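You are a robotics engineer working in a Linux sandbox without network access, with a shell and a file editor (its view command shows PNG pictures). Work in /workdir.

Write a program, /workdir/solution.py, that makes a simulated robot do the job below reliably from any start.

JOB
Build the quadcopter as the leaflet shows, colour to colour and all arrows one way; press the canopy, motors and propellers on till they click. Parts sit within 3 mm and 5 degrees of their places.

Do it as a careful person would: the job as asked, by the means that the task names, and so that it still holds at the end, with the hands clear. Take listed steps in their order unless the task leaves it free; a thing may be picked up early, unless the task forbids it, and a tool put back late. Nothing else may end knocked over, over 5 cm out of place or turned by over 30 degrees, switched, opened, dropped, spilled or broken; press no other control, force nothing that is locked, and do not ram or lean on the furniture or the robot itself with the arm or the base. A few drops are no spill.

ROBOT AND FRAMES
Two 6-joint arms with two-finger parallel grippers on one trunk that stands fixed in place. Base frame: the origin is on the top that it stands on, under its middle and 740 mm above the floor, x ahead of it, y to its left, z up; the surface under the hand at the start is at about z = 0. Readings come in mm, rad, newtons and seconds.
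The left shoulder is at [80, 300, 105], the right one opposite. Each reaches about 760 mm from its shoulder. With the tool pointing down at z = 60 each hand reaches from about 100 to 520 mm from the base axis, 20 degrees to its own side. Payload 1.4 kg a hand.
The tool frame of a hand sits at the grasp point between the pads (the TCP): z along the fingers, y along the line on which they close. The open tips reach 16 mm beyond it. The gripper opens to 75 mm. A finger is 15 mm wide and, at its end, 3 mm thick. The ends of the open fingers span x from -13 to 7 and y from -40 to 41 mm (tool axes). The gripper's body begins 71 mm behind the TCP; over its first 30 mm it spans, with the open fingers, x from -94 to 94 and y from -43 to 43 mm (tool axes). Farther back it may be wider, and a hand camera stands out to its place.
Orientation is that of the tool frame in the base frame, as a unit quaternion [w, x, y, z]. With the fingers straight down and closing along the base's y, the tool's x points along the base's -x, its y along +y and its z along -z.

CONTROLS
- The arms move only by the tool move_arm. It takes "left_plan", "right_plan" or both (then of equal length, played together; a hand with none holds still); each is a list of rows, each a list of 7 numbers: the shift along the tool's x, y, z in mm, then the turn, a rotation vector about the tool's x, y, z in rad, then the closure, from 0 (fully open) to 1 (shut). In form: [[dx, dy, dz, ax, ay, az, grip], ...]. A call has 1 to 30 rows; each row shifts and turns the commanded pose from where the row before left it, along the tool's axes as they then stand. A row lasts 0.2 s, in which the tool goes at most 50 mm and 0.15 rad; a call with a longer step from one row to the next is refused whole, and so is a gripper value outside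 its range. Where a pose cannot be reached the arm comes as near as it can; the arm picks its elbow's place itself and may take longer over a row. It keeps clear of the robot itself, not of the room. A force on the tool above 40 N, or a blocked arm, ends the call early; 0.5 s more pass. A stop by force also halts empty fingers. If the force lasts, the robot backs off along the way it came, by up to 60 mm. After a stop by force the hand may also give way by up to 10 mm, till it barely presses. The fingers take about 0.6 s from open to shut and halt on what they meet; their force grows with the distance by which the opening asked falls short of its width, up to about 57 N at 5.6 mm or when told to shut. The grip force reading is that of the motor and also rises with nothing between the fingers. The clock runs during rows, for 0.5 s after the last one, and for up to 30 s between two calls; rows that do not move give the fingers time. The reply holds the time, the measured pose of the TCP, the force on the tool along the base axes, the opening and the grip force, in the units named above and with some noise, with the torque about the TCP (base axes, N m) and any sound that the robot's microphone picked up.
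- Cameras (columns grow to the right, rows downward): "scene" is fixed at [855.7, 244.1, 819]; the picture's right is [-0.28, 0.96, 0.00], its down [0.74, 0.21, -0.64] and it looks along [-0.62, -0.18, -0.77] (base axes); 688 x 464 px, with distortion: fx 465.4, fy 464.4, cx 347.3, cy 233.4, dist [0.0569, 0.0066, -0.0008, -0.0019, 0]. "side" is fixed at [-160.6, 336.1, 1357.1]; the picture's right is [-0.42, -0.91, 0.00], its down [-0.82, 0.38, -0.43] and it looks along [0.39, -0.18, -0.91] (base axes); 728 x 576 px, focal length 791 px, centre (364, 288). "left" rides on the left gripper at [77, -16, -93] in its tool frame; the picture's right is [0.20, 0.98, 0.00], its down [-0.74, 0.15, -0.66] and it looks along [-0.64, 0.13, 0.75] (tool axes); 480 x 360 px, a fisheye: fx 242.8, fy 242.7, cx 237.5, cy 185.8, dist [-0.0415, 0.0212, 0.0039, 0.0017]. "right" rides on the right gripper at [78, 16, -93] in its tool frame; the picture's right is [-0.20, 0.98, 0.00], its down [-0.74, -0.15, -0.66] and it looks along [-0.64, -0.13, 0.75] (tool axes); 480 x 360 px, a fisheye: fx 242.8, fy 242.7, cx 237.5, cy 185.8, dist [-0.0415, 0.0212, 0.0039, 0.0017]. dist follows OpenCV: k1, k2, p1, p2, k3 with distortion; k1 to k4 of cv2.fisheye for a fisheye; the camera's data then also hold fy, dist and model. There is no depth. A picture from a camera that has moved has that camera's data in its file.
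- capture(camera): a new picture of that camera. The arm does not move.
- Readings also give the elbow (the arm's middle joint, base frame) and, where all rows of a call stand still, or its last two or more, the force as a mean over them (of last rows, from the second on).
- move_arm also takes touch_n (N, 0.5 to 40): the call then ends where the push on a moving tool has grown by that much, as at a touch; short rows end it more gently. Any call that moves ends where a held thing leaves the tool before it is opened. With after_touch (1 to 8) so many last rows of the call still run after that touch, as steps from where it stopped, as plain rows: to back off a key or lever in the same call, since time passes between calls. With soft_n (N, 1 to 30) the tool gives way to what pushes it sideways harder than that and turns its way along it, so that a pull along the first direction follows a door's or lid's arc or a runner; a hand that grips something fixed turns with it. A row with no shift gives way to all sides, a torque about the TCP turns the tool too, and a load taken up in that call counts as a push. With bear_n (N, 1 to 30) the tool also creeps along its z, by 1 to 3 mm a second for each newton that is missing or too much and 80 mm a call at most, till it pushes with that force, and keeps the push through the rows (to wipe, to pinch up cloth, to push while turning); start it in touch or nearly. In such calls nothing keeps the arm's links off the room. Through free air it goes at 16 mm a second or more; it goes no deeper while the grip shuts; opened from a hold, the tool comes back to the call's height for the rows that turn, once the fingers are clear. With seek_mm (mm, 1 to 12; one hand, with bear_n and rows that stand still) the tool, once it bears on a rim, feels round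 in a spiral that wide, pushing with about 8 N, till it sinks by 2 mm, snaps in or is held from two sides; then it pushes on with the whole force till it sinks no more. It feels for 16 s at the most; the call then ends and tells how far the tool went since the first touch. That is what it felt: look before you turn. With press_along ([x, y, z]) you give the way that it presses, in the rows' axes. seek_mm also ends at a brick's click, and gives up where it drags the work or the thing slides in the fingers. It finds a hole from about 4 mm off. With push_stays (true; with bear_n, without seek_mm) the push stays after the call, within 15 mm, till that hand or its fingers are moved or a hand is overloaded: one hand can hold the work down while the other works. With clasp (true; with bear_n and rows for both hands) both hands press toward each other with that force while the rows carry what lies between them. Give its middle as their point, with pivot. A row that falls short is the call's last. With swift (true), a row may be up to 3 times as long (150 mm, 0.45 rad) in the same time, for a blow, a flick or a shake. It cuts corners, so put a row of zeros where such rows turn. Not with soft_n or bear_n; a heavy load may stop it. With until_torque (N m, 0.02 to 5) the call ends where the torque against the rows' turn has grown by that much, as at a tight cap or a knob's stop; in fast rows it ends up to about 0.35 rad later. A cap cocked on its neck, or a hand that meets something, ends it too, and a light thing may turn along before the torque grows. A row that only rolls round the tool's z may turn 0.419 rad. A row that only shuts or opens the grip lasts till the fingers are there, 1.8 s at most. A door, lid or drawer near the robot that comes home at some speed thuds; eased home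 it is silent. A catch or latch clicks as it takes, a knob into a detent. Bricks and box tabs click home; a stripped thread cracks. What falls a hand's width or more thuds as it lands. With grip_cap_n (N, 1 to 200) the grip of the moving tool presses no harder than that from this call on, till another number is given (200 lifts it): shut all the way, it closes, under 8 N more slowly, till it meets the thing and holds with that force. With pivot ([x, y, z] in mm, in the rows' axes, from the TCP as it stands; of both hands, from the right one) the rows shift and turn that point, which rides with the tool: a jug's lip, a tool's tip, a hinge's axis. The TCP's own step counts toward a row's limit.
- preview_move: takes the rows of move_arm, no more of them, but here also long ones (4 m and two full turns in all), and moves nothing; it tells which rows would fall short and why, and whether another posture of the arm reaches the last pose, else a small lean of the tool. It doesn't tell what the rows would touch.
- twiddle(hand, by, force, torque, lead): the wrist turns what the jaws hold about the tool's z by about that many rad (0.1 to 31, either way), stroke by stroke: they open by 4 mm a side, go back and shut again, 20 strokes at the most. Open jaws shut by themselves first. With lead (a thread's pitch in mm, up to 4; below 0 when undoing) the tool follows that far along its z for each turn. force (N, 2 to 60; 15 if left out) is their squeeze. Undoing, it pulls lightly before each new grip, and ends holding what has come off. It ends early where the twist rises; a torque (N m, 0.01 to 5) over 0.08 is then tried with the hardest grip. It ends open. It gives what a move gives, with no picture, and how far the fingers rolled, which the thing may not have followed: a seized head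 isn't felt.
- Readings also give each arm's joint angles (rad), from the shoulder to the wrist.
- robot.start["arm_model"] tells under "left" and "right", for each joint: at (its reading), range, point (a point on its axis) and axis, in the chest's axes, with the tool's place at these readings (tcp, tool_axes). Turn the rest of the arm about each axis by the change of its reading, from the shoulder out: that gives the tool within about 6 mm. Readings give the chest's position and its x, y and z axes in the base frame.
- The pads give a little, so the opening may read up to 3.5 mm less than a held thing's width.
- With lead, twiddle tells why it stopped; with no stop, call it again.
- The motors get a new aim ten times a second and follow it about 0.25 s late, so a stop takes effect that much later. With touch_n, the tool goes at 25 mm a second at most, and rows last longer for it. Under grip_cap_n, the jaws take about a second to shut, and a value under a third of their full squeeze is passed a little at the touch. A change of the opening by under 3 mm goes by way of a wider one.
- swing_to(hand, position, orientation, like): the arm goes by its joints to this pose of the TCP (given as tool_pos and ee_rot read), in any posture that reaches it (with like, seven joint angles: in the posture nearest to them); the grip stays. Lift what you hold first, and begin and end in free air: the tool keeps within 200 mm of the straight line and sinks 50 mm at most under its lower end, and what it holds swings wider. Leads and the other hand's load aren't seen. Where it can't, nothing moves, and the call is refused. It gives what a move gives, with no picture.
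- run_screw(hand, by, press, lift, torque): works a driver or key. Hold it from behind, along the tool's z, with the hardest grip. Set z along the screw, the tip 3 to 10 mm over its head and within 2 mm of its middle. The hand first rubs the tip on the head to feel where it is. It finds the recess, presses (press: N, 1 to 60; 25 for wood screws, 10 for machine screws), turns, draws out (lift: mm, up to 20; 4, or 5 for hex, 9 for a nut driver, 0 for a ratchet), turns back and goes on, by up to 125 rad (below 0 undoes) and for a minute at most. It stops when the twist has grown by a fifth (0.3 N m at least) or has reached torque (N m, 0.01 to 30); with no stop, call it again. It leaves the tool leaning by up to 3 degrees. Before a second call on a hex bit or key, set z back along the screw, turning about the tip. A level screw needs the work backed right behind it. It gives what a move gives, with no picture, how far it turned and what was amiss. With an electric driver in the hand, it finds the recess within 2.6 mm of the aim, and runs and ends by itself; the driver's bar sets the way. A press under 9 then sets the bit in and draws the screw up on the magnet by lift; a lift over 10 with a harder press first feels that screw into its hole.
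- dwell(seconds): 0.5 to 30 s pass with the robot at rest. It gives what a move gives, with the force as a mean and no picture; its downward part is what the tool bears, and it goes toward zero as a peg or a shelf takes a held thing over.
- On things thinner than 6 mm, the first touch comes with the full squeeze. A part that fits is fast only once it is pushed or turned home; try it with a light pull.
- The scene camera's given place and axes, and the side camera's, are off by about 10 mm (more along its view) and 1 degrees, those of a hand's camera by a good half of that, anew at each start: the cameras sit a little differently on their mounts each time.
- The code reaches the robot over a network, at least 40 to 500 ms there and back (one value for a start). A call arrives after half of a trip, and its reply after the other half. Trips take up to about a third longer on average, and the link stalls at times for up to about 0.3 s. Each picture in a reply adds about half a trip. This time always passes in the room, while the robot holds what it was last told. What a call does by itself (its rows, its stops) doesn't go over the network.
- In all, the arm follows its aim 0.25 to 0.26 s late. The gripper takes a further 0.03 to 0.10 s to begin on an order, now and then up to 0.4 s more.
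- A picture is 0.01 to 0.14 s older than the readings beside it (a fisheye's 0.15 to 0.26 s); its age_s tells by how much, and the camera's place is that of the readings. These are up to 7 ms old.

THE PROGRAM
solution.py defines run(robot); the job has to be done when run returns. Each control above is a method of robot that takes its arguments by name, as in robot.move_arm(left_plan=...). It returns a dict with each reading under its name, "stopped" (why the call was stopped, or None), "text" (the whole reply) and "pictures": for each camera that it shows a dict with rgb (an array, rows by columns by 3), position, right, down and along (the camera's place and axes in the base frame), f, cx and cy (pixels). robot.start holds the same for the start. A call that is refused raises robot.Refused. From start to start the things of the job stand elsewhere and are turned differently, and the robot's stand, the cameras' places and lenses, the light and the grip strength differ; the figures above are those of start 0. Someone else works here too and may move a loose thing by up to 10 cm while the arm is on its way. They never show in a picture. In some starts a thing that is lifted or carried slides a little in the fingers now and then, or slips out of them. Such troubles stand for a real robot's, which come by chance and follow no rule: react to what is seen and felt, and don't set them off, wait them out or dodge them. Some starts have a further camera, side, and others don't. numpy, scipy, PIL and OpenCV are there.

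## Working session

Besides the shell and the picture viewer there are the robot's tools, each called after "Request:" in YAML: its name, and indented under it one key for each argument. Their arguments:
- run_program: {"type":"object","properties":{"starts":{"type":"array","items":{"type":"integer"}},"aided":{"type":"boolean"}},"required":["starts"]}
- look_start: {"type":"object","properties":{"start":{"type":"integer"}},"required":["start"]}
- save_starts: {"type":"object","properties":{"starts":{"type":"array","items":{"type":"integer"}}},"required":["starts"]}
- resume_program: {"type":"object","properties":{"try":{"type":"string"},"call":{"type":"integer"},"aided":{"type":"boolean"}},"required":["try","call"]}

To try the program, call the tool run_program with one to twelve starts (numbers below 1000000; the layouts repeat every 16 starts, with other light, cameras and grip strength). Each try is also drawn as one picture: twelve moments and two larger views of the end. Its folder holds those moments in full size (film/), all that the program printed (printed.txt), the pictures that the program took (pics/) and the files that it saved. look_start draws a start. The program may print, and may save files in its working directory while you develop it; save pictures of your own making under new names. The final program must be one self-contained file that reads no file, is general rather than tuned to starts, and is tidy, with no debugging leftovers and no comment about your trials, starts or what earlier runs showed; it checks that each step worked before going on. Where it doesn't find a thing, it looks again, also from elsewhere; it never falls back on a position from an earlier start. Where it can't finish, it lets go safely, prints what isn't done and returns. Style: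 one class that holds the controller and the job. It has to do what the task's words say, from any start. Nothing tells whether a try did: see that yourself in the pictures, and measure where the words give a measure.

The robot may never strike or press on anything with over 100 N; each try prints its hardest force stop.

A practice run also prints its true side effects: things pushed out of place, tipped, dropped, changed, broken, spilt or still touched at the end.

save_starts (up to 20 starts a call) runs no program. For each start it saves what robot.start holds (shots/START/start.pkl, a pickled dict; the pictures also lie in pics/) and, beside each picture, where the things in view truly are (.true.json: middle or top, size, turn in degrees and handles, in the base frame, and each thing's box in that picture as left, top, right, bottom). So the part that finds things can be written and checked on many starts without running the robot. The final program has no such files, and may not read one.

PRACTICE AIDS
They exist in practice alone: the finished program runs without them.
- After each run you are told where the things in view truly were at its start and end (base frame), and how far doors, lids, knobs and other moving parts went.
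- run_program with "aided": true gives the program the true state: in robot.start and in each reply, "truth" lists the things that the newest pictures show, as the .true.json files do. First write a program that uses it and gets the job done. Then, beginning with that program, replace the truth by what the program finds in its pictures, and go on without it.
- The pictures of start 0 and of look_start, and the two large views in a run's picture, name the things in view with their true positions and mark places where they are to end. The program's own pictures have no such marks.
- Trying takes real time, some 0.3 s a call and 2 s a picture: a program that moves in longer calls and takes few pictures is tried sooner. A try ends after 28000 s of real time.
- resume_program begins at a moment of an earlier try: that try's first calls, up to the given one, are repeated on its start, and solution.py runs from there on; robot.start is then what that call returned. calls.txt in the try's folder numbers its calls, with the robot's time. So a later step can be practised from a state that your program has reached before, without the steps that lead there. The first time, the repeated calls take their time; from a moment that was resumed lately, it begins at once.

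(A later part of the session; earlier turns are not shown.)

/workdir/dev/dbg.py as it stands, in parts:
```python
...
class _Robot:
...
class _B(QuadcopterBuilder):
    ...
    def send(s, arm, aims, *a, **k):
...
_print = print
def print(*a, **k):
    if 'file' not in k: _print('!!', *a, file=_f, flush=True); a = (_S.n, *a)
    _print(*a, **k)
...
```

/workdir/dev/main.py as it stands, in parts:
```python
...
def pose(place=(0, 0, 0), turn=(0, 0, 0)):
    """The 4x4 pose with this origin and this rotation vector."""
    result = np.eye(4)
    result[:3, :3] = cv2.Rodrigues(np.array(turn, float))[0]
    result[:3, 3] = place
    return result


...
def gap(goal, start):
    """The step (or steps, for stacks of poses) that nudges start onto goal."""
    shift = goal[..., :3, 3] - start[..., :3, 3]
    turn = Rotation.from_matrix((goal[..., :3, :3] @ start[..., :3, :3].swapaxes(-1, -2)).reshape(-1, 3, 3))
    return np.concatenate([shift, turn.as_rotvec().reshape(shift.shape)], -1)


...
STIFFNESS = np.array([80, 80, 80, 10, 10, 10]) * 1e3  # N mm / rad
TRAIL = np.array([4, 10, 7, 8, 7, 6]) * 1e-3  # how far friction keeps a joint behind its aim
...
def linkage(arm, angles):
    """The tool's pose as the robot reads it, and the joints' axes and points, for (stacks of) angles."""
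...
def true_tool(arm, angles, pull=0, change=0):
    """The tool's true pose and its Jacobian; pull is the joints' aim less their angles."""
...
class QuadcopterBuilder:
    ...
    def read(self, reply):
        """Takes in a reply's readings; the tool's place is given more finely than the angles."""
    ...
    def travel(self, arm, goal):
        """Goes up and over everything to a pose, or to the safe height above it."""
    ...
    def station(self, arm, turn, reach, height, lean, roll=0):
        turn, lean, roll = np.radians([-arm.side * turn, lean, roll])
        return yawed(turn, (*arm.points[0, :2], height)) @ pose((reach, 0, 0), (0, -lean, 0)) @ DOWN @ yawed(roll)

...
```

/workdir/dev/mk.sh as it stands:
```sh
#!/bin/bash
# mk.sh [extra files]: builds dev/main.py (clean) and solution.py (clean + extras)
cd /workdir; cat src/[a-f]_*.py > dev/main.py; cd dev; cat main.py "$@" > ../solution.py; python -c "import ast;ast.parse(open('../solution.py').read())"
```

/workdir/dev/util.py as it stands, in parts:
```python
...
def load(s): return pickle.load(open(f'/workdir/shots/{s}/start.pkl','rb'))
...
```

```bash
cd /workdir && cat src/e_job.py
```

```text
# ---------------------------------------------------------------------------- the job

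ANY_TURN = np.radians(np.arange(0, 360, 15))
HALF_TURNS, QUARTER_TURNS = np.radians([0, 180]), np.radians([0, 90, 180, 270])
# For each kind of part:
#   level, span  height and least and greatest length of the patch of colour that gives it away
#   rock         how far it may be tilted where it rests
#   grips, at    turns of the hand round it, and the place of the finger tips on it
#   width        between the fingers
#   alike        turns that leave it as good as before
#   entry, seat  its height over the frame's feet where it first meets its place, and when home
#   press        the force that takes it home; clicks: whether it snaps in there
KINDS = {
    "frame": dict(rock=.002),
    "battery": dict(level=17, span=(20, 50), rock=.01, grips=HALF_TURNS + np.pi / 2, at=(0, 0, 9), width=28,
                    alike=HALF_TURNS, entry=24, seat=17, press=4, clicks=False),
    "board": dict(level=8, span=(45, 95), rock=.12, grips=QUARTER_TURNS, at=(0, 8, 4.5), width=20,
                  alike=[0], entry=43, seat=37, press=4, clicks=False),
    "canopy": dict(level=47, span=(20, 48), rock=.01, grips=HALF_TURNS + np.pi / 2, at=(0, 0, 20), width=55,
                   alike=[0], entry=39, seat=17, press=22, clicks=True),
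    "motor": dict(level=18, span=(7, 38), rock=.01, grips=ANY_TURN, at=(0, 0, 12.5), width=17,
                  alike=ANY_TURN, entry=25, seat=15, press=22, clicks=True),
    "propeller": dict(level=13, span=(22, 95), rock=.06, grips=HALF_TURNS, at=(0, 0, 4), width=13,
                      alike=ANY_TURN, entry=45, seat=39, press=22, clicks=True),
}
LEANS = np.radians([-20, -10, 0, 10, 20, 30])
SAFE_HEIGHT = 78  # of the lowest point of hand and load on the way
# Survey views: turn of the arm toward the middle (degrees), reach, height, outward lean (degrees).
SURVEY = [(-14, 300, 150, 15), (22, 300, 150, 15), (58, 300, 150, 15), (85, 170, 140, 0), (25, 170, 140, 0),
          (-35, 170, 140, 0), (-10, 320, 170, 32), (15, 320, 170, 32), (40, 340, 170, 32)]
PARK = (-35, 200, 130, 0)


def make_thing(kind, paint, solids, place=(0, 0)):
    """A part; carrier is the arm or frame that bears it, and local its pose there."""
    name = f"{paint} {kind}" if any(place) else kind
    return Record(name=name, kind=kind, paint=paint, shape=make_shape(solids), place=place, pose=None, lost=True,
                  carrier=None, local=None, doubt=None, done=False, **KINDS[kind])


class QuadcopterBuilder:
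    """Finds the parts, and mounts them one by one in the leaflet's order."""

    def __init__(self, robot):
        self.robot = robot
        self.arms = [make_arm(name, robot.start) for name in ("left", "right")]
        self.frame = make_thing("frame", "dark", frame_solids())
        self.parts = [make_thing("battery", "purple", battery_solids()), make_thing("board", "green", board_solids()),
                      make_thing("canopy", "yellow", canopy_solids())]
        for kind, solids in (("motor", motor_solids), ("propeller", propeller_solids)):
            self.parts += [make_thing(kind, colour, solids(colour), cup) for colour, cup in CUPS.items()]
        self.things = [self.frame] + self.parts
        sizes = [ERRORS] * len(self.arms) + [6] * len(self.things)
        for owner, end, size in zip(self.arms + self.things, np.cumsum(sizes), sizes):
            owner.slots = np.arange(end - size, end)
        self.doubt = spread(*ERROR_SIGMA, *ERROR_SIGMA, *[0] * 6 * len(self.things))
        self.read(robot.start)
        for arm in self.arms:
            self.find_camera(arm, robot.start["pictures"][arm.name])

    # ------------------------------------------------------------------------ estimates

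    def find_camera(self, arm, picture):
        """Finds the camera's true place on the hand from its picture of the open fingers."""
        given = from_axes([picture[axis] for axis in ("right", "down", "along")], picture["position"])
        view = make_view(picture, inv(linkage(arm, arm.angles)[0]) @ given)
        found = fit(view, finger_shape(round(arm.opening)), pose(), spread(8, 8, 8, .012, .012, .012), search=30,
                    reaches=(12, 8, 5, 3, 2), depths=range(-20, 21, 5), step=4)
        arm.camera = inv(found.pose) @ view.camera
        return found.score

    def tool(self, arm, change=0):
        return true_tool(arm, arm.angles, arm.aim - arm.bias - arm.angles, change)[0]

    def where(self, thing):
        if thing.carrier is None:
            return thing.pose
        return (self.frame.pose if thing.carrier is self.frame else self.tool(thing.carrier)) @ thing.local

    def others(self, *skipped):
        return [(thing.shape, self.where(thing)) for thing in self.things
                if thing.pose is not None and not any(thing is other for other in skipped)]

    def forget(self, slots, keep, fresh):
        self.doubt[slots] *= keep
        self.doubt[:, slots] *= keep
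        self.doubt[np.ix_(slots, slots)] += fresh

    def read(self, reply):
        """Takes in a reply's readings; the tool's place is given more finely than the angles."""
        for arm in self.arms:
            angles = np.array(reply[arm.name + "_joint angles"])[JOINTS]
            tool, axes, points = linkage(arm, angles)
            angles += (reply[arm.name + "_tool_pos"] - tool[:3, 3]) @ np.linalg.pinv(np.cross(axes, tool[:3, 3] - points))
            keep = np.exp(-norm(angles - arm.angles) / .5)
            arm.errors[-6:] *= keep
            self.forget(arm.slots[-6:], keep, (1 - keep ** 2) * spread(*ERROR_SIGMA[-6:]))
            arm.angles, arm.opening = angles, reply[arm.name + "_gripper_width"]

    def expectation(self, view, thing, where, fresh=None):
        """How a thing's pose, as this view shows it, hangs on the filter's state, and its doubt."""
        slope = np.zeros((6, len(self.doubt)))
        lever = where[:3, 3] - self.tool(view.arm)[:3, 3]
        slope[:, view.arm.slots] = -np.c_[view.slope[:, :3] + np.cross(view.slope[:, 3:], lever), view.slope[:, 3:]].T
        slope[:, thing.slots] = np.eye(6) * (fresh is None)
        doubt = slope @ self.doubt @ slope.T + spread(.25, .25, .4, .004, .004, .004)
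        return slope, doubt if fresh is None else doubt + fresh

    def fuse(self, view, thing, found):
        slope, doubt = self.expectation(view, thing, thing.pose)
        gain = self.doubt @ slope.T @ inv(doubt)
        change = gain @ gap(found.pose, thing.pose)
        self.doubt -= .99 * gain @ (doubt - found.doubt) @ gain.T
        self.doubt = (self.doubt + self.doubt.T) / 2
        for arm in self.arms:
            arm.errors += change[arm.slots]
        for other in self.things:
            if other.pose is not None:
                other.pose = nudged(other.pose, change[other.slots])
        view.camera = self.tool(view.arm) @ view.arm.camera
        view.seen.add(thing.name)

    # ------------------------------------------------------------------------ looking

    def look(self, arm):
        """Takes a picture and brings all that it shows up to date."""
        picture = self.robot.capture(camera=arm.name)["pictures"][arm.name]
        tool = self.tool(arm)
        view = make_view(picture, tool @ arm.camera)
        view.arm, view.seen, view.patches = arm, set(), {}
        view.clear &= ~silhouette(view, finger_shape(round(arm.opening)), tool)
        view.slope = gap(np.array([self.tool(arm, change) for change in 1e-5 * np.eye(ERRORS)]), tool) * 1e5
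        if arm.load:
            self.track_load(view, arm.load)
        loose = [thing for thing in self.things if thing.carrier is None]
        for thing in loose:
            if thing.pose is not None:
                self.track(view, thing)
        for thing in loose:
            if thing.lost:
                self.detect(view, thing)
        return view

    def track(self, view, thing):
        """Looks for a thing where it is thought to be."""
        distance = norm(thing.pose[:3, 3] - view.camera[:3, 3])
        corners = project(view, apply(thing.pose, thing.shape.corners))
        if distance > 400 or view.clear[cells(view, corners)].mean() < .3:
            return
        doubt = self.expectation(view, thing, thing.pose)[1]
        search = int(np.clip(3 * view.focal[0] / distance * np.sqrt(doubt.diagonal()[:3].max()), 4, 30))
        found = fit(view, thing.shape, thing.pose, doubt, self.others(thing), search, (min(search, 8), 3, 2))
        if found.score > .5 and found.shown > .3:
            self.fuse(view, thing, found)
            thing.lost = False
        elif found.shown > .6 and distance < 260:
            thing.lost = True

    def track_load(self, view, part):
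        """Finds how a part sits between the fingers; it may have slid."""
        in_hand = Record(**{**vars(view), "camera": view.arm.camera})
        fingers = [(finger_shape(round(view.arm.opening)), pose())]
        stayed = fit(in_hand, part.shape, part.local, part.doubt, fingers, 4)
        slid = fit(in_hand, part.shape, part.local, part.doubt + spread(3, .3, 3, .02, .15, .02), fingers, 20,
                   (8, 5, 3, 2))
        found = slid if slid.score > stayed.score + .08 else stayed
        if found.score > .4:
            part.local, part.doubt = found.pose, found.doubt + spread(.1, .1, .1, .004, .004, .004)
            view.seen.add(part.name)

    def spots(self, view, paint, level, span):
        """Middle and direction of each unexplained patch of a paint that has this length at this height."""
        key = paint, len(view.seen)
        if key not in view.patches:
            free = view.clear.copy()
            for thing in self.things:
                if thing.name in view.seen or thing.carrier is self.frame and not self.frame.lost:
                    free &= ~silhouette(view, thing.shape, self.where(thing))
            view.patches[key] = patches(view, paint, free)
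        for pixels in view.patches[key]:
            middle, size, angle = cv2.minAreaRect(on_level(view, pixels, level)[:, :2].astype(np.float32))
            within_reach = min(norm(middle - arm.points[0, :2]) for arm in self.arms) < 600
            if span[0] < max(size) < span[1] and within_reach and norm([*middle, level] - view.camera[:3, 3]) < 400:
                yield np.array(middle), np.radians(angle + 90 * (size[1] > size[0]))

    def guesses(self, view, thing):
        """Poses in which a thing could lie, going by patches of colour."""
        if thing is not self.frame:
            turns = {"motor": [0], "propeller": [0], "battery": QUARTER_TURNS[:2], "board": QUARTER_TURNS}
            return [yawed(angle + turn, (*middle, 2)) for middle, angle in self.spots(view, thing.paint, thing.level, thing.span)
                    for turn in turns.get(thing.kind, ANY_TURN[::2])]
        cups, poses = [], []
        for colour, cup in CUPS.items():
            level = max([22] + [part.seat + part.level for part in self.parts if part.done and part.place == cup])
            cups += [(complex(*cup), complex(*middle)) for middle, _ in self.spots(view, colour, level, (14, 2 * level))]
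        for (one, one_at), (two, two_at) in combinations(cups, 2):
            if one != two and .85 < abs((two_at - one_at) / (two - one)) < 1.15:
                turn = (two_at - one_at) / (two - one)
                middle = one_at - turn * one
                poses.append(yawed(np.angle(turn), (middle.real, middle.imag, 0)))
        return poses

    def detect(self, view, thing):
        """Looks for a thing all over a picture."""
        height = {"frame": .2, "board": 5}.get(thing.kind, 2.5)
        fresh = spread(20, 20, height, thing.rock, thing.rock, .3)
        best, others = None, self.others(thing)
        for guess in self.guesses(view, thing):
            doubt = self.expectation(view, thing, guess, fresh)[1]
            found = fit(view, thing.shape, guess, doubt, others, 10, (8, 5, 3, 2))
            if found.score > (best[1].score if best else .55) and found.shown > .6:
                best = guess, found
        if best:
            thing.pose, thing.lost = best[0], False
            self.forget(thing.slots, 0, fresh)
            self.fuse(view, thing, best[1])
```

```bash
cd /workdir && cat src/f_move.py; cat dev/dbg.py
```

```text
    # ------------------------------------------------------------------------ moving

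    def send(self, arm, aims, rest=1):
        """Plays joint aims as rows, then rests for some rows; returns the robot's words."""
        aims = np.clip(np.vstack([arm.aim, *aims, *[aims[-1]] * rest]), arm.low + .004, arm.high - .004)
        tools = linkage(arm, aims)[0]
        rows = np.c_[gap(inv(tools[:-1]) @ tools[1:], pose()), np.full(len(aims) - 1, arm.grip)]
        words = ""
        for first in range(0, len(rows), 30):
            reply = self.robot.move_arm(**{arm.name + "_plan": rows[first:first + 30].tolist()})
            self.read(reply)
            words += reply["text"]
            if reply["stopped"] or "short" in reply["text"]:
                arm.aim = arm.angles.copy()
                raise RuntimeError(f"the {arm.name} arm stopped: {reply['stopped'] or 'a row fell short'}")
        arm.aim = aims[-1]
        return words

    def follow(self, arm, corners, stride=40, rest=1):
        """Goes through these joint angles, aiming ahead by as much as friction holds each joint back."""
        aims, angles, aim = [], arm.angles, arm.aim
        for corner in corners:
            way = np.sign(corner - angles) * (np.abs(corner - angles) > .002)
            goal = corner + arm.bias + arm.trail * way
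            tools = linkage(arm, np.linspace(aim, goal, 9))[0]
            need = 8 * (norm(gap(tools[1:], tools[:-1]).reshape(-1, 2, 3), axis=2) / [stride, .14]).max()
            aims += list(np.linspace(aim, goal, int(need) + 2)[1:])
            angles, aim = corner, goal
        return self.send(arm, aims, rest), way

    def learn_friction(self, arm, way):
        surprise = np.clip(arm.aim - arm.angles - arm.bias - arm.trail * way, -.015, .015) * np.abs(way)
        arm.bias += .2 * surprise
        arm.trail = np.clip(arm.trail + .1 * surprise * way, .3 * TRAIL, 2 * TRAIL)

    def move(self, arm, goal, stride=12, rest=1):
        """Takes the tool straight to a pose nearby."""
        start = self.tool(arm)
        step = gap(goal, start)
        line = [nudged(start, share * step) for share in np.linspace(0, 1, int(norm(step[:3]) / 24) + 2)[1:]]
        return self.follow(arm, joint_angles(arm, np.array(line), np.tile(arm.angles, (len(line), 1)), .015)[0], stride, rest)

    def settle(self, arm, goal, within=1.2):
        for _ in range(4):
            self.learn_friction(arm, self.move(arm, goal)[1])
            if norm(gap(goal, self.tool(arm))[:3]) < within:
                break

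    def aloft(self, arm, angles):
        """Angles at which hand and load have risen straight up to the safe height."""
        tool, points = true_tool(arm, angles)[0], hand_points(75)
        if arm.load:
            points = np.vstack([points, apply(arm.load.local, arm.load.shape.corners)])
        return joint_angles(arm, raised(tool, max(SAFE_HEIGHT - apply(tool, points)[:, 2].min(), 0)), angles)[0]

    def drawn_in(self, arm, angles):
        """Angles at which the hand has drawn back from the leaflet ahead and from the mast between the arms."""
        inward = -arm.side * arm.axes[0, 2]
        angles = np.r_[inward * min(inward * angles[0], 1), angles[1:]]
        tool = true_tool(arm, angles)[0]
        out = tool[:2, 3] - arm.points[0, :2]
        tool[:2, 3] -= out * max(tool[0, 3] - 310, 0) / max(out[0], 1)
        return joint_angles(arm, tool, angles)[0]

    def travel(self, arm, goal):
        """Goes up and over everything to a pose, or to the safe height above it."""
        start, end = self.aloft(arm, arm.angles), self.aloft(arm, joint_angles(arm, goal)[0])
        corners = [start, end]
        if abs(end[0] - start[0]) > .2 or abs(end[5] - start[5]) > .5:
            across = np.linspace(self.drawn_in(arm, start), self.drawn_in(arm, end), 3)
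            corners[1:1] = [self.aloft(arm, angles) for angles in across]
        corners = [a for a, b in zip(corners, corners[1:]) if norm(a - b) > .02 < norm(a - arm.angles)] + [end]
        self.learn_friction(arm, self.follow(arm, corners, rest=2)[1])

    def rise(self, arm):
        self.move(arm, true_tool(arm, self.aloft(arm, arm.angles))[0])

    def station(self, arm, turn, reach, height, lean, roll=0):
        turn, lean, roll = np.radians([-arm.side * turn, lean, roll])
        return yawed(turn, (*arm.points[0, :2], height)) @ pose((reach, 0, 0), (0, -lean, 0)) @ DOWN @ yawed(roll)

    def park(self, arm):
        if norm(gap(self.station(arm, *PARK), self.tool(arm))[:3]) > 40:
            self.travel(arm, self.station(arm, *PARK))

    def take_turn(self, arm):
        for other in self.arms:
            if other is not arm:
                self.park(other)

    def set_fingers(self, arm, opening):
        arm.grip = float(np.clip(1 - opening / 75, 0, 1))
        self.send(arm, [arm.aim], 3)

    # ------------------------------------------------------------------------ planning

    def grasps(self, part, turns):
        """Tool poses on a part, by turn round it and by lean."""
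        return np.array([[yawed(turn, part.at) @ pose((0, 0, 6 * abs(np.sin(lean))), (0, -lean, 0)) @ DOWN @ pose((0, 0, -16))
                          for lean in LEANS] for turn in turns])

    def seat(self, part, turn=0):
        return self.frame.pose @ yawed(turn, (*part.place, part.seat))

    def cost(self, arm, tools, part):
        """How awkward each of these tool poses is; infinite where it is out of reach or touches something."""
        angles, short = joint_angles(arm, np.array([tools, raised(tools, 25)]), margin=.05)
        cost = np.where(short.max(0) < .2, .1 * angles[0, ..., 5] ** 2 + 3 * (np.pi - tilt_of(tools)) ** 2, np.inf)
        cost += ramp(np.minimum(angles - arm.low, arm.high - angles).min((0, -1)), .15, .05) + ramp(angles[1, ..., 2], .6, .2)
        usable = np.isfinite(cost)
        points = apply(tools[usable], hand_points(min(part.width + 14, 75)))
        x, y, z = np.moveaxis(points, -1, 0)
        room = np.minimum(np.hypot(x, y) - np.where(z < 90, 62, 38), z + 3)
        room = np.minimum(room, norm(points[..., :2] - arm.points[0, :2], axis=-1) - 55)
        for shape, where in self.others(part):
            local = apply(inv(where), points)
            near = ((local > shape.corners.min(0) - 8) & (local < shape.corners.max(0) + 8)).all(-1)
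            outside = np.maximum.reduceat(local[near] @ shape.planes[:, :3].T + shape.planes[:, 3], shape.first, 1)
            room[near] = np.minimum(room[near], outside.min(1))
        cost[usable] += np.where(room.min(1) > -1, 2 * ramp(room.min(1), 7, -1) ** 2, np.inf)
        cost[usable] += np.maximum((x - .3 * z).max(1) - np.maximum(tools[usable][:, 0, 3] + 40, 420), 0) / 25
        return cost

    def plan(self, part):
        """The easiest arm and grasp that serve both where the part lies and at its seat."""
        plans = []
        for arm in self.arms:
            grasps = self.grasps(part, part.grips)
            cost = self.cost(arm, part.pose @ grasps, part)
            if len(part.alike) > 1:
                cost += self.cost(arm, self.seat(part) @ self.grasps(part, part.grips[0] + part.alike), part).min(0)
            else:
                cost += self.cost(arm, self.seat(part) @ grasps, part)
            plans.append((cost.min(), arm, grasps.reshape(-1, 4, 4)[cost.argmin()]))
        return min(plans, key=lambda plan: plan[0])

    # ------------------------------------------------------------------------ the steps

    def survey(self):
        for arm in self.arms:
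            self.take_turn(arm)
            for station in SURVEY[:6]:
                self.travel(arm, self.station(arm, *station))
                self.look(arm)

    def pick(self, arm, part, grasp):
        self.take_turn(arm)
        arm.grip = 0.0
        self.travel(arm, part.pose @ grasp)
        if part.name not in self.look(arm).seen:
            raise RuntimeError(f"the {part.name} is not where it was")
        above = part.shape.corners[:, 2].max() - part.at[2] + 10
        self.settle(arm, raised(part.pose @ grasp, above), 4)
        if part.name not in self.look(arm).seen:
            raise RuntimeError(f"the {part.name} is not where it was")
        self.set_fingers(arm, part.width + 14)
        self.settle(arm, part.pose @ grasp)
        self.set_fingers(arm, 0)
        if abs(arm.opening - part.width + 1.5) > 3.5:
            self.set_fingers(arm, part.width + 14)
            raise RuntimeError(f"the fingers missed the {part.name}")
        slip = gap(inv(self.tool(arm)) @ part.pose, inv(grasp)) * [1, 0, 1, 0, 1, 0]
        part.local, part.doubt = nudged(inv(grasp), slip), spread(1.5, .4, .7, .03, .03, .1)
        part.carrier, arm.load = arm, part
        self.rise(arm)
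        if part.name not in self.look(arm).seen:
            raise RuntimeError(f"the {part.name} is not in the hand")

    def line_up(self, arm, part, goal):
        """Trims the wrist till a swing of the shoulder alone takes the part to goal; returns that swing."""
        joints, ways = [1, 3, 4, 5], np.zeros(6)
        for count in range(8):
            tool, jacobian = true_tool(arm, arm.angles)
            held = self.where(part)
            jacobian[:3] += np.cross(jacobian[3:].T, held[:3, 3] - tool[:3, 3]).T
            step = np.zeros(6)
            if len(part.alike) > 2:
                step[joints[:3]] = solve(jacobian[:3, joints[:3]], gap(goal, held)[:3])
            else:
                step[joints] = solve(jacobian[np.ix_([0, 1, 2, 5], joints)], gap(goal, held)[[0, 1, 2, 5]])
            off = np.abs(step) > np.array([9, 9, 9, .0013, .0018, .007]) * (1 + count / 8)
            if not off.any() or count == 7:
                return step[1]
            fresh = off & (ways == 0)
            ways[fresh] = np.sign(step[fresh])
            aim = np.where(fresh, arm.angles + arm.bias + arm.trail * ways, arm.aim) + off * step
            back = aim - off * ways * (2 * arm.trail + .014)
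            self.send(arm, [back, back, aim])

    def insert(self, arm, part):
        tools = np.array([self.seat(part, turn) @ inv(part.local) for turn in part.alike])
        turn = part.alike[self.cost(arm, tools, part).argmin()]
        depth = part.entry - part.seat
        self.travel(arm, self.seat(part, turn) @ inv(part.local))
        self.look(arm)
        self.settle(arm, raised(self.seat(part, turn), depth + 4) @ inv(part.local), 2)
        self.look(arm)
        swing = self.line_up(arm, part, raised(self.seat(part, turn), depth))
        aim = arm.aim.copy()
        aim[1] = arm.angles[1] + arm.bias[1] + arm.trail[1] + swing - 3 / true_tool(arm, arm.angles)[1][2, 1]
        self.send(arm, np.linspace(arm.aim, aim, 4)[1:])
        for _ in range(6):
            height = (self.where(part) - self.seat(part))[2, 3]
            self.move(arm, raised(self.seat(part, turn), max(height - 6, -4)) @ inv(part.local), 3)
            if (self.where(part) - self.seat(part))[2, 3] > height - 1:
                break
        self.look(arm)
        for force in (8, 14, 20, 26) if part.clicks else ():
            push = true_tool(arm, arm.angles)[1][2] * -force / STIFFNESS
            if "click" in self.send(arm, np.linspace(arm.aim, arm.angles + arm.bias + push, 4)[1:]):
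                break
        self.send(arm, np.linspace(arm.aim, arm.angles + arm.bias, 5)[1:])
        part.local = inv(self.frame.pose) @ self.where(part)
        part.carrier, arm.load, part.done = self.frame, None, True
        self.set_fingers(arm, part.width + 12)
        self.forget(self.frame.slots, 1, spread(2, 2, 0, 0, 0, .02))
        self.rise(arm)
        self.look(arm)

    def build(self):
        self.survey()
        for part in self.parts:
            for _ in range(2):
                try:
                    cost, arm, grasp = self.plan(part)
                    if cost < np.inf:
                        self.pick(arm, part, grasp)
                        self.insert(arm, part)
                    break
                except RuntimeError as trouble:
                    print(trouble)
                    if arm.load:
                        return
        for arm in self.arms:
            self.park(arm)


def run(robot):
    QuadcopterBuilder(robot).build()


# ======== practice-only logging ========
import sys, pickle, traceback
np.set_printoptions(precision=1, suppress=True, linewidth=250)
_D = np.array([1, 1, 1, 57.3, 57.3, 57.3]); _f = open('dbg.txt', 'w'); _S = Record(n=0, pics=0, log=[], fits=[], truth={})
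def L(*a): print(*a, file=_f, flush=True)
class _Robot:
    def __init__(s, r): s.r = r; s.start = r.start; s.Refused = r.Refused
    def __getattr__(s, k):
        def call(**kw):
            _S.n += 1; r = getattr(s.r, k)(**kw); _S.last = r; _S.log.append((k, kw, r))
            if k == 'capture': _S.truth = {t['name']: t for t in r.get('truth') or []}
            return r
        return call
_fit = fit
def fit(view, shape, *a, **k):
    f = _fit(view, shape, *a, **k); _S.fits.append((shape, f)); return f
def _stack(): return '>'.join(f.name for f in traceback.extract_stack() if hasattr(QuadcopterBuilder, f.name) and f.name not in ('send', 'follow', 'build', 'look', 'mount'))
class _B(QuadcopterBuilder):
    def find_camera(s, arm, p):
        r = super().find_camera(arm, p); L('camera', arm.name, r, round(_S.fits[-1][1].score, 2), arm.camera[:3, 3]); return r
    def send(s, arm, aims, *a, **k):
        try: return super().send(arm, aims, *a, **k)
        finally:
            r = _S.last; h = arm.name; x = ''
            if arm.load and s.frame.pose is not None:
                g = inv(s.seat(arm.load)) @ s.where(arm.load)
                if norm(g[:2, 3]) < 30: x = f'rel {g[:3, 3]} tilt {tilt_of(g) * 57.3:.1f} yaw {np.arctan2(g[1, 0], g[0, 0]) * 57.3:.1f}'
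            extra = [l for l in r['text'].split('\n') if not l.startswith(('time_s', 'left_', 'right_', 'chest', 'left joints', 'right joints'))]
            if h + '_force' in r: L(_S.n, h[0], _stack(), s.tool(arm)[:3, 3], 'w', arm.opening, 'F', np.round(r[h + '_force']).astype(int), x, *extra)
    def look(s, arm, *a, **k):
        _S.fits.clear(); v = super().look(arm, *a, **k); im = cv2.resize(v.rgb[:300, :, ::-1].astype(np.uint8), None, fx=2, fy=2, interpolation=cv2.INTER_CUBIC); out = []
        for t in s.things:
            sc = [f for sh, f in _S.fits if sh is t.shape]
            if sc: f = max(sc, key=lambda f: f.score); out.append(f"{t.name[0] if any(t.place) else ''}{t.kind[:2]}{'' if t.name in v.seen else '?'}{int(f.score * 100)}{'L' * t.lost}")
            if t.pose is None: continue
            for p in outline(v, t.shape, s.where(t), s.others(t), step=4).pixels: cv2.circle(im, (int(p[0] * 16 + 4), int(p[1] * 16 + 4)), 5, (255, 255, 0) if t.name in v.seen else (255, 0, 255), -1, cv2.LINE_AA, 3)
        cv2.imwrite(f'o{_S.n:04d}.jpg', im); L(_S.n, arm.name[0], _stack(), 'LOOK', *out)
        if arm.load: L('    local', arm.load.local[:3, 3], gap(arm.load.local, s.nominal)[3:] * 57.3, 'sd', np.sqrt(arm.load.doubt.diagonal()) * _D)
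        p = getattr(s, 'cur', None); T = _S.truth
        if p and 'quadcopter frame' in T:
            for n, t in T.items():
                if n.endswith(p.name) and p.carrier is not None:
                    F = T['quadcopter frame']; G = inv(yawed(np.radians(F['yaw']), (*F['centre'][:2], 0)))
                    L('    TRUE', apply(G, np.array([t['centre']]))[0][:2] - p.place, t['foot_top_z'], 'tilt', t.get('tilt'), 'yaw', t['yaw'] - F['yaw'], 'frame', F['centre'], F['yaw'])
        return v
    def pick(s, arm, part, grasp, *a, **k):
        s.cur = part; s.nominal = inv(grasp); L('== PICK', part.name, arm.name, part.pose[:3, 3], 'tilt', round(tilt_of(part.pose) * 57.3, 1), 'lean', round(180 - tilt_of(grasp) * 57.3), 'q', joint_angles(arm, part.pose @ grasp)[0])
        return super().pick(arm, part, grasp, *a, **k)
_print = print
def print(*a, **k):
    if 'file' not in k: _print('!!', *a, file=_f, flush=True); a = (_S.n, *a)
    _print(*a, **k)
def run(robot):
    try: _B(_Robot(robot)).build()
    finally: pickle.dump((robot.start, _S.log), open('log.pkl', 'wb'))
```

```bash
cd /workdir && cat dev/e5.py | head -70; head -c 1500 runs/008_start11/calls.txt; python - <<'E'
import pickle
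st,log=pickle.load(open('runs/008_start11/log.pkl','rb'))
n=0
for k,kw,r in log:
    if k=='preview_move':
        n+=1
        if n in(1,30): print(kw,{a:b for a,b in r.items() if a not in('pictures','truth')})
for k,kw,r in log:
    if k=='move_arm': print({a:b for a,b in r.items() if a not in('pictures','truth')}); break
E
```

```text
def run(robot):
    B=_B(_Robot(robot)); rng=np.random.default_rng(0); out=[]; pv=[]
    try:
        for a in B.arms: B.park(a)
        arm=B.arms[0]; B.travel(arm,B.station(arm,0,230,95,0))
        for i in range(260):
            r,z,lean,roll,side=rng.uniform(85,190),rng.choice([22,50,95]),rng.uniform(-35,20),rng.uniform(-115,115),rng.uniform(-.4,.4)*(i%2)
            T=B.station(arm,0,r,z,lean)@pose(turn=(side,0,0))@yawed(np.radians(roll)); q,sh=joint_angles(arm,T)
            if sh>.2: continue
            Ts=linkage(arm,np.linspace(arm.aim,q,4))[0]; t=robot.preview_move(left_plan=np.c_[gap(inv(Ts[:-1])@Ts[1:],pose()),[.6]*3].tolist())['text']; pv.append((q,t))
        arm=B.arms[1]; B.travel(arm,B.station(arm,-20,390,80,0)); B.settle(arm,B.station(arm,-20,390,60,0)); q0=arm.angles.copy()
        for mode in ('back2','back_slow','dither1','dither2','all_back','all_dither'):
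            for i in range(14):
                m=np.array([0,0,0,1,1,1.]) if 'all' not in mode else np.ones(6)
                aim=np.where(m>0,q0+rng.uniform(-.008,.008,6),arm.angles+arm.bias); d=m*TRAIL; before=arm.angles.copy()
                if mode in('back2','all_back'): A=[aim-4*d]*2+[aim]
                if mode=='back_slow': A=[aim-k*d for k in (5,5,5,3,1.5,.5,0)]
                if mode=='dither1': A=[aim+d*k*(-1)**j for j,k in enumerate(np.linspace(3.5,0,14))]
                if mode in('dither2','all_dither'): A=[aim+d*k*(-1)**j for j,k in enumerate(np.linspace(2.5,0,11)) for _ in (0,1)]
                B.send(arm,A,2); q1=arm.angles.copy()
                if i<3: B.send(arm,[aim],2)
                out.append((mode,aim,before,q1,arm.angles.copy()))
    finally: pickle.dump((out,pv,B.arms),open('e5.pkl','wb'))
1 3.2 s move_arm
2 6.2 s move_arm
3 8.5 s move_arm
4 8.7 s preview_move
5 9.0 s preview_move
6 9.3 s preview_move
7 9.5 s preview_move
8 9.8 s preview_move
9 10.1 s preview_move
10 10.4 s preview_move
11 10.6 s preview_move
12 10.9 s preview_move
13 11.2 s preview_move
14 11.4 s preview_move
15 11.7 s preview_move
16 11.9 s preview_move
17 12.2 s preview_move
18 12.4 s preview_move
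19 12.7 s preview_move
20 13.0 s preview_move
21 13.2 s preview_move
22 13.4 s preview_move
23 13.7 s preview_move
24 14.0 s preview_move
25 14.2 s preview_move
26 14.5 s preview_move
27 14.8 s preview_move
28 15.0 s preview_move
29 15.3 s preview_move
30 15.7 s preview_move
31 16.0 s preview_move
32 16.3 s preview_move
33 16.6 s preview_move
34 16.8 s preview_move
35 17.1 s preview_move
36 17.4 s preview_move
37 17.6 s preview_move
38 17.9 s preview_move
39 18.2 s preview_move
40 18.5 s preview_move
41 18.8 s preview_move
42 19.1 s preview_move
43 19.3 s preview_move
44 19.6 s preview_move
45 19.9 s preview_move
46 20.2 s preview_move
47 20.5 s preview_move
48 20.8 s preview_move
49 21.1 s preview_move
50 21.4 s preview_move
51 21.6 s preview_move
52 21.9 s preview_move
53 22.2 s preview_move
54 22.5 s preview_move
55 22.8 s preview_move
56 23.0 s preview_move
57 23.3 s preview_move
58 23.6 s preview_move
59 23.9 s preview_move
60 24.2 s preview_move
61 24.4 s preview_move
62 24.6 s preview_move
63 24.9 s preview_move
64 25.1 s preview_move
65 25.4 s preview_move
66 25.7 s preview_move
67 26.0 s pTraceback (most recent call last):
  File "<stdin>", line 2, in <module>
FileNotFoundError: [Errno 2] No such file or directory: 'runs/008_start11/log.pkl'
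```

```bash
cd /workdir && python - <<'E'
import pickle
out,pv,arms=pickle.load(open('runs/008_start11/e5.pkl','rb'))
seen=set()
for q,t in pv:
    k=''.join(c for c in t if not c.isdigit() and c not in '-.')
    if k not in seen and len(seen)<4: seen.add(k); print(t,'\n')
st,log=pickle.load(open('runs/007_start5/log.pkl','rb'))
for k,kw,r in log:
    if k=='move_arm': print({a:b for a,b in r.items() if a not in('pictures','truth','text')}); print(r['text'][:300]); print(r['pictures'].keys()); break
print(arms[0].low,arms[0].high,arms[0].axes,arms[0].points)
E
```

```text
every row is in reach 

left hand would fall short: row 3 (row 3: the arm would meet the robot's body; short by 9.0 mm and 0.017 rad; no clear posture reaches the last pose from here; it does with the tool turned by [0.017, 0.262, 0.035] rad about the base axes) 

left hand would fall short: row 3 (row 3: the arm would meet the robot's body; short by 25.0 mm and 0.436 rad; no clear posture reaches the last pose from here) 

left hand would fall short: row 2, 3 (row 2: the arm would meet the robot's body; short by 12.0 mm and 0.087 rad; no clear posture reaches the last pose from here) 

{'stopped': None, 'time_s': 3.1, 'left_tool_pos': [396.5, 294.5, 116.2], 'left_ee_rot': [-0.007, -0.001, 1.0, -0.005], 'left_force': [0.1, -0.1, -0.5], 'left_mean force': [-0.14, -0.08, -0.31], 'left_wrist_torque': [-0.02, -0.03, 0.02], 'left_gripper_width': 75.0, 'left_grip_force': 0.1, 'left_joint angles': [0.009, 0.438, 0.0, 1.326, 1.391, 1.56, 0.01], 'left_elbow': [192.0, 299.2, 344.0], 'right_tool_pos': [225.5, -415.0, 128.4], 'right_ee_rot': [-0.003, 0.304, 0.953, -0.003], 'right_force': [3.0, -1.7, 1.0], 'right_mean force': [3.77, -1.93, 1.68], 'right_wrist_torque': [0.03, -0.07, -0.04], 'right_gripper_width': 75.0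, 'right_grip_force': 0.1, 'right_joint angles': [-0.604, -0.098, 0.0, 1.906, 1.337, 1.578, 0.014], 'right_elbow': [55.0, -297.0, 368.0], "right joints allow a turn about the tool's z of": [2.094, -2.269], 'chest position': [-0.1, 0.1, 105.0], 'chest axes': [[1.0, 0.0, 0.0], [0.0, 1.0, 0.0], [0.0, 0.0, 1.0]]}
time_s: 3.1
left_tool_pos: [396.5, 294.5, 116.2]
left_ee_rot: [-0.007, -0.001, 1.0, -0.005]
left_force: [0.1, -0.1, -0.5]
left_mean force: [-0.14, -0.08, -0.31]
left_wrist_torque: [-0.02, -0.03, 0.02]
left_gripper_width: 75.0
left_grip_force: 0.1
left_joint angles: [0.009, 0.438, 0.0, 1.326, 1.391, 
dict_keys([])
[-2.58309 -1.53589  0.03491 -1.53589  0.03491 -2.05949] [3.01942 2.05949 3.05433 1.53589 3.10669 2.05949] [[ 0.          0.         -1.        ]
 [ 0.00879966  0.99996128  0.        ]
 [ 0.00879966  0.99996128  0.        ]
 [ 0.00879966  0.99996128  0.        ]
 [ 0.99992255 -0.0088002  -0.0088002 ]
 [ 0.00889996  0.01139995  0.99989541]] [[ 59.9 299.7  64.1]
 [ 79.9 299.5 105. ]
 [191.4 298.5 344.3]
 [443.4 296.3 355.6]
 [482.3 296.  281.2]
 [442.4 295.9 246.3]]
```

```bash
cd /workdir && cat > dev/e6.py <<'E'
def run(robot):
    B=_B(_Robot(robot)); arm=B.arms[1]
    B.travel(arm,B.station(arm,-10,300,150,0))
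    def rows(R):
        R=np.c_[np.array(R,float),np.zeros(len(R))]
        for i in range(0,len(R),30): r=robot.move_arm(right_plan=R[i:i+30].tolist())
        return r
    def meas(tag):
        aim=arm.aim.copy()
        B.send(arm,[aim+TRAIL*k*(-1)**j for j,k in enumerate(np.linspace(3.5,0,14))],8); r=_S.last
        J=true_tool(arm,arm.angles)[1]; W=np.r_[r['right_mean force'],np.array(r['right_wrist_torque'])*1e3]
        _print(tag,'q-aim',(arm.angles-aim)*1e3,'ctrl-aim',(arm.angles-J.T@W/STIFFNESS-aim)*1e3)
    meas('0'); meas('0'); meas('0')
    e=np.eye(6)
    rows(([e[4]*.0004]*10+[e[4]*-.004])*11); meas('rot3')
    rows(([e[4]*.00004]*10+[e[4]*-.0004])*60); meas('rot4')
    rows(([e[0]*.04]*10+[e[0]*-.4])*22); meas('sh1')
    for i in range(30): rows([e[0]*0])
    meas('zero')
    for i in range(15): rows([e[0]*20]); rows([e[0]*-30,e[0]*0,e[0]*10])
    meas('calls')
    aim=arm.aim.copy(); B.send(arm,[aim+.1*d for d in (e[3],e[3]+e[4],e[4],0*e[0])]*30); meas('loop34')
    aim=arm.aim.copy(); B.send(arm,[aim+.1*d for d in (e[0],e[0]+e[1],e[1],0*e[0])]*30); meas('loop01')
    for i in range(6): meas('d')
E
dev/mk.sh dbg.py e6.py
```

```text
(no output)
```

Request:
run_program:
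  starts: [1]
  aided: true

```text
start 1: the program crashed; ended at 2 s after 2 calls; force stops 0; side effects: none; picture: runs/009_start1/film.png
truly, at the start (base frame, mm): quadcopter frame middle [179.0, -16.0, 22.0], turned 83.0 degrees; flight battery middle [481.0, 243.0, 9.0], turned 62.0 degrees; flight board middle [330.0, 257.0, 15.0], turned -151.0 degrees; canopy middle [390.0, -255.0, 26.0], turned -90.0 degrees; red motor middle [330.0, 22.0, 15.0], turned 116.0 degrees; green motor middle [156.0, -143.0, 15.0], turned 125.0 degrees; yellow motor middle [394.0, 133.0, 19.0], turned 61.0 degrees; blue motor middle [262.0, -228.0, 19.0], turned -105.0 degrees; red propeller middle [339.0, -52.0, 8.0], turned 29.0 degrees; green propeller middle [486.0, -259.0, 8.0], turned 82.0 degrees; yellow propeller middle [394.0, 61.0, 8.0], turned 169.0 degrees; blue propeller middle [331.0, -361.0, 9.0], turned 45.0 degrees; second quadcopter tray middle [330.0, -255.0, 6.0], turned -90.0 degrees; first quadcopter tray middle [320.0, 200.0, 6.0], turned -89.0 degrees; purple plug middle [536.0, 401.0, 7.0], turned 90.0 degrees; purple plug middle [536.0, 459.0, 7.0], turned 90.0 degrees
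truly, at the end (base frame, mm): quadcopter frame middle [179.0, -16.0, 22.0], turned 83.0 degrees; flight battery middle [481.0, 243.0, 9.0], turned 62.0 degrees; flight board middle [330.0, 257.0, 15.0], turned -151.0 degrees; canopy middle [390.0, -255.0, 26.0], turned -90.0 degrees; red motor middle [330.0, 22.0, 15.0], turned 116.0 degrees; green motor middle [156.0, -143.0, 15.0], turned 125.0 degrees; yellow motor middle [394.0, 133.0, 19.0], turned 61.0 degrees; blue motor middle [262.0, -228.0, 19.0], turned -105.0 degrees; red propeller middle [339.0, -52.0, 8.0], turned 29.0 degrees; green propeller middle [486.0, -259.0, 8.0], turned 82.0 degrees; yellow propeller middle [394.0, 61.0, 8.0], turned 169.0 degrees; blue propeller middle [331.0, -361.0, 9.0], turned 45.0 degrees; first quadcopter tray middle [320.0, 200.0, 6.0], turned -89.0 degrees; second quadcopter tray middle [330.0, -255.0, 6.0], turned -90.0 degrees; purple plug middle [536.0, 401.0, 7.0], turned 90.0 degrees; purple plug middle [536.0, 459.0, 7.0], turned 90.0 degrees
Traceback (most recent call last):
  File "solution.py", line 969, in run
    meas('0'); meas('0'); meas('0')
    ~~~~^^^^^
  File "solution.py", line 966, in meas
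    B.send(arm,[aim+TRAIL*k*(-1)**j for j,k in enumerate(np.linspace(3.5,0,14))],8); r=_S.last
    ~~~~~~^^^^^^^^^^^^^^^^^^^^^^^^^^^^^^^^^^^^^^^^^^^^^^^^^^^^^^^^^^^^^^^^^^^^^^^^^
  File "solution.py", line 923, in send
    try: return super().send(arm, aims, *a, **k)
                ~~~~~~~~~~~~^^^^^^^^^^^^^^^^^^^^
  File "solution.py", line 670, in send
    reply = self.robot.move_arm(**{arm.name + "_plan": rows[first:first + 30].tolist()})
  File "solution.py", line 911, in call
    _S.n += 1; r = getattr(s.r, k)(**kw); _S.last = r; _S.log.append((k, kw, r))
                   ~~~~~~~~~~~~~~~^^^^^^
Refused: row 2 steps farther than a row can; nothing moved
```

```bash
cd /workdir && sed -i 's/aim+TRAIL\*k\*/aim+TRAIL*[.8,.6,.6,1,1,1]*k*/' dev/e6.py && dev/mk.sh dbg.py e6.py
```

```text
(no output)
```

Request:
run_program:
  starts: [1]
  aided: true

```text
start 1: the program ran to its end; ended at 441 s after 123 calls; force stops 0; side effects: none; picture: runs/010_start1/film.png
truly, at the start (base frame, mm): quadcopter frame middle [179.0, -16.0, 22.0], turned 83.0 degrees; flight battery middle [481.0, 243.0, 9.0], turned 62.0 degrees; flight board middle [330.0, 257.0, 15.0], turned -151.0 degrees; canopy middle [390.0, -255.0, 26.0], turned -90.0 degrees; red motor middle [330.0, 22.0, 15.0], turned 116.0 degrees; green motor middle [156.0, -143.0, 15.0], turned 125.0 degrees; yellow motor middle [394.0, 133.0, 19.0], turned 61.0 degrees; blue motor middle [262.0, -228.0, 19.0], turned -105.0 degrees; red propeller middle [339.0, -52.0, 8.0], turned 29.0 degrees; green propeller middle [486.0, -259.0, 8.0], turned 82.0 degrees; yellow propeller middle [394.0, 61.0, 8.0], turned 169.0 degrees; blue propeller middle [331.0, -361.0, 9.0], turned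 45.0 degrees; second quadcopter tray middle [330.0, -255.0, 6.0], turned -90.0 degrees; first quadcopter tray middle [320.0, 200.0, 6.0], turned -89.0 degrees; purple plug middle [536.0, 401.0, 7.0], turned 90.0 degrees; purple plug middle [536.0, 459.0, 7.0], turned 90.0 degrees
truly, at the end (base frame, mm): quadcopter frame middle [179.0, -16.0, 22.0], turned 83.0 degrees; flight battery middle [481.0, 243.0, 9.0], turned 62.0 degrees; flight board middle [330.0, 257.0, 15.0], turned -151.0 degrees; canopy middle [390.0, -255.0, 26.0], turned -90.0 degrees; red motor middle [330.0, 22.0, 15.0], turned 116.0 degrees; green motor middle [156.0, -143.0, 15.0], turned 125.0 degrees; yellow motor middle [394.0, 133.0, 19.0], turned 61.0 degrees; blue motor middle [262.0, -228.0, 19.0], turned -105.0 degrees; red propeller middle [339.0, -52.0, 8.0], turned 29.0 degrees; green propeller middle [486.0, -259.0, 8.0], turned 82.0 degrees; yellow propeller middle [394.0, 61.0, 8.0], turned 169.0 degrees; blue propeller middle [331.0, -361.0, 9.0], turned 45.0 degrees; first quadcopter tray middle [320.0, 200.0, 6.0], turned -89.0 degrees; second quadcopter tray middle [330.0, -255.0, 6.0], turned -90.0 degrees; purple plug middle [536.0, 401.0, 7.0], turned 90.0 degrees; purple plug middle [536.0, 459.0, 7.0], turned 90.0 degrees
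0 q-aim [0.9 4.3 1.3 0.3 1.3 2.5] ctrl-aim [ 0.8  3.5  0.8  5.5  1.5 -0. ]
0 q-aim [ 0.7  4.2 -0.   2.2  0.4 -0.6] ctrl-aim [ 0.2  1.  -4.  -5.8  1.1  2.2]
0 q-aim [ 0.7  4.   3.9 -0.8  0.4  1.4] ctrl-aim [  0.2   0.8  -2.4 -25.5   0.6   1.8]
rot3 q-aim [ 2.2 -2.3  9.9 -5.6  0.1 -2.5] ctrl-aim [ 2.2 -2.9 10.6  3.8  0.2 -0.2]
rot4 q-aim [  2.1 -23.   33.1 -30.7  -1.8   1.5] ctrl-aim [  2.8 -24.6  30.3 -39.8   2.    1.1]
sh1 q-aim [  1.1  10.4 -11.5 -22.8   0.2   1.5] ctrl-aim [  0.7   8.3 -12.7 -20.7   1.2   5.6]
zero q-aim [  3.1  11.2 -12.1 -20.   -0.3   1.6] ctrl-aim [  3.7  11.3 -10.5  -5.2  -5.3   2.3]
calls q-aim [  0.9   8.1 -10.5 -23.3   0.3   2.5] ctrl-aim [  0.9   3.8 -18.2 -55.9   1.8   1.2]
loop34 q-aim [ -1.   18.4 -35.   -6.1   0.3   2.5] ctrl-aim [ -1.6  13.7 -45.  -49.4   1.6   1.7]
loop01 q-aim [ -3.7  25.3 -41.4  -7.5  -2.4  -4.3] ctrl-aim [ -3.4  22.  -46.8 -24.7  -2.7  -4.2]
d q-aim [ -3.3  22.3 -39.8  -7.8  -0.7  -2.3] ctrl-aim [ -3.5  24.9 -32.6  28.7   0.4  -4.6]
d q-aim [ -4.9  21.2 -37.2  -7.2  -1.8  -4.5] ctrl-aim [ -5.8  23.7 -30.   28.6   0.3  -4.2]
d q-aim [ -4.1  22.  -37.9 -10.6  -0.2  -2.4] ctrl-aim [ -3.6  22.8 -35.7   4.6  -1.4  -5.2]
d q-aim [ -1.2  20.2 -33.8 -11.7  -0.7  -4.3] ctrl-aim [ -1.   18.3 -36.3 -20.6  -4.8  -4.1]
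d q-aim [ -1.8  20.7 -33.4  -8.7  -2.4  -0.4] ctrl-aim [ -2.2  18.6 -35.8 -15.1   0.4   0.3]
d q-aim [ -2.3  19.9 -35.   -7.7  -0.1  -4.4] ctrl-aim [ -1.9  19.6 -35.2  -8.1  -3.5  -5.1]
```

```bash
cd /workdir && python - <<'E'
s=open('src/f_move.py').read()
s=s.replace('''        tools = linkage(arm, aims)[0]
        rows = np.c_[gap(inv(tools[:-1]) @ tools[1:], pose()), np.full(len(aims) - 1, arm.grip)]
''','''        tools, rows = linkage(arm, aims)[0], []
        for tool in tools[1:]:
            shift, turn = gap(inv(getattr(arm, "command", tools[0])) @ tool, pose()).reshape(2, 3)
            arm.command = getattr(arm, "command", tools[0]) @ pose(shift.round(1), turn.round(4))
            rows.append([*shift.round(1), *turn.round(4), arm.grip])
        rows = np.array(rows)
''')
open('src/f_move.py','w').write(s)
s=open('dev/e6.py').read()
L=s.split('\n'); L=[l for l in L if not any(k in l for k in("'rot3'","'rot4'","'sh1'","range(30): rows","'zero'","range(15): rows","'calls'"))]
s='\n'.join(L).replace('range(6): meas','range(3): meas')
open('dev/e6.py','w').write(s)
E
dev/mk.sh dbg.py e6.py
```

```text
(no output)
```

Request:
run_program:
  starts: [1]
  aided: true

```text
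start 1: the program ran to its end; ended at 100 s after 19 calls; force stops 0; side effects: none; picture: runs/011_start1/film.png
truly, at the start (base frame, mm): quadcopter frame middle [179.0, -16.0, 22.0], turned 83.0 degrees; flight battery middle [481.0, 243.0, 9.0], turned 62.0 degrees; flight board middle [330.0, 257.0, 15.0], turned -151.0 degrees; canopy middle [390.0, -255.0, 26.0], turned -90.0 degrees; red motor middle [330.0, 22.0, 15.0], turned 116.0 degrees; green motor middle [156.0, -143.0, 15.0], turned 125.0 degrees; yellow motor middle [394.0, 133.0, 19.0], turned 61.0 degrees; blue motor middle [262.0, -228.0, 19.0], turned -105.0 degrees; red propeller middle [339.0, -52.0, 8.0], turned 29.0 degrees; green propeller middle [486.0, -259.0, 8.0], turned 82.0 degrees; yellow propeller middle [394.0, 61.0, 8.0], turned 169.0 degrees; blue propeller middle [331.0, -361.0, 9.0], turned 45.0 degrees; second quadcopter tray middle [330.0, -255.0, 6.0], turned -90.0 degrees; first quadcopter tray middle [320.0, 200.0, 6.0], turned -89.0 degrees; purple plug middle [536.0, 401.0, 7.0], turned 90.0 degrees; purple plug middle [536.0, 459.0, 7.0], turned 90.0 degrees
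truly, at the end (base frame, mm): quadcopter frame middle [179.0, -16.0, 22.0], turned 83.0 degrees; flight battery middle [481.0, 243.0, 9.0], turned 62.0 degrees; flight board middle [330.0, 257.0, 15.0], turned -151.0 degrees; canopy middle [390.0, -255.0, 26.0], turned -90.0 degrees; red motor middle [330.0, 22.0, 15.0], turned 116.0 degrees; green motor middle [156.0, -143.0, 15.0], turned 125.0 degrees; yellow motor middle [394.0, 133.0, 19.0], turned 61.0 degrees; blue motor middle [262.0, -228.0, 19.0], turned -105.0 degrees; red propeller middle [339.0, -52.0, 8.0], turned 29.0 degrees; green propeller middle [486.0, -259.0, 8.0], turned 82.0 degrees; yellow propeller middle [394.0, 61.0, 8.0], turned 169.0 degrees; blue propeller middle [331.0, -361.0, 9.0], turned 45.0 degrees; first quadcopter tray middle [320.0, 200.0, 6.0], turned -89.0 degrees; second quadcopter tray middle [330.0, -255.0, 6.0], turned -90.0 degrees; purple plug middle [536.0, 401.0, 7.0], turned 90.0 degrees; purple plug middle [536.0, 459.0, 7.0], turned 90.0 degrees
0 q-aim [-0.   5.4  3.4 -1.6  1.8  1.3] ctrl-aim [ -0.3   0.6  -6.3 -35.9   4.2  -3.9]
0 q-aim [ 0.1  5.3 -1.4 -1.3  1.7  1.3] ctrl-aim [-0.   6.5  2.8 27.4  0.1  3.4]
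0 q-aim [-0.9  4.3  1.5  1.5  0.2  1.5] ctrl-aim [ -0.9   0.7  -7.9 -44.4   0.1   1.3]
loop34 q-aim [-1.   0.8  1.1  4.6  0.3  1.5] ctrl-aim [ -1.1  -0.7  -2.7 -16.9   3.2   6. ]
loop01 q-aim [ 0.4  3.6 -1.1  2.6  1.6  4.4] ctrl-aim [  0.1   0.5  -9.2 -36.8   2.7   7.5]
d q-aim [-0.7  5.2 -3.2  3.   1.1  6.5] ctrl-aim [-0.6  6.8  1.4 25.5 -3.   8.9]
d q-aim [ 1.4  4.4 -2.5  3.4  0.1  1.5] ctrl-aim [ 0.7  4.4  0.  19.7  2.3  3.1]
d q-aim [-0.9  2.8 -0.1  2.3  0.2  4.5] ctrl-aim [ -1.8   1.   -6.6 -29.6   3.9   0.9]
```

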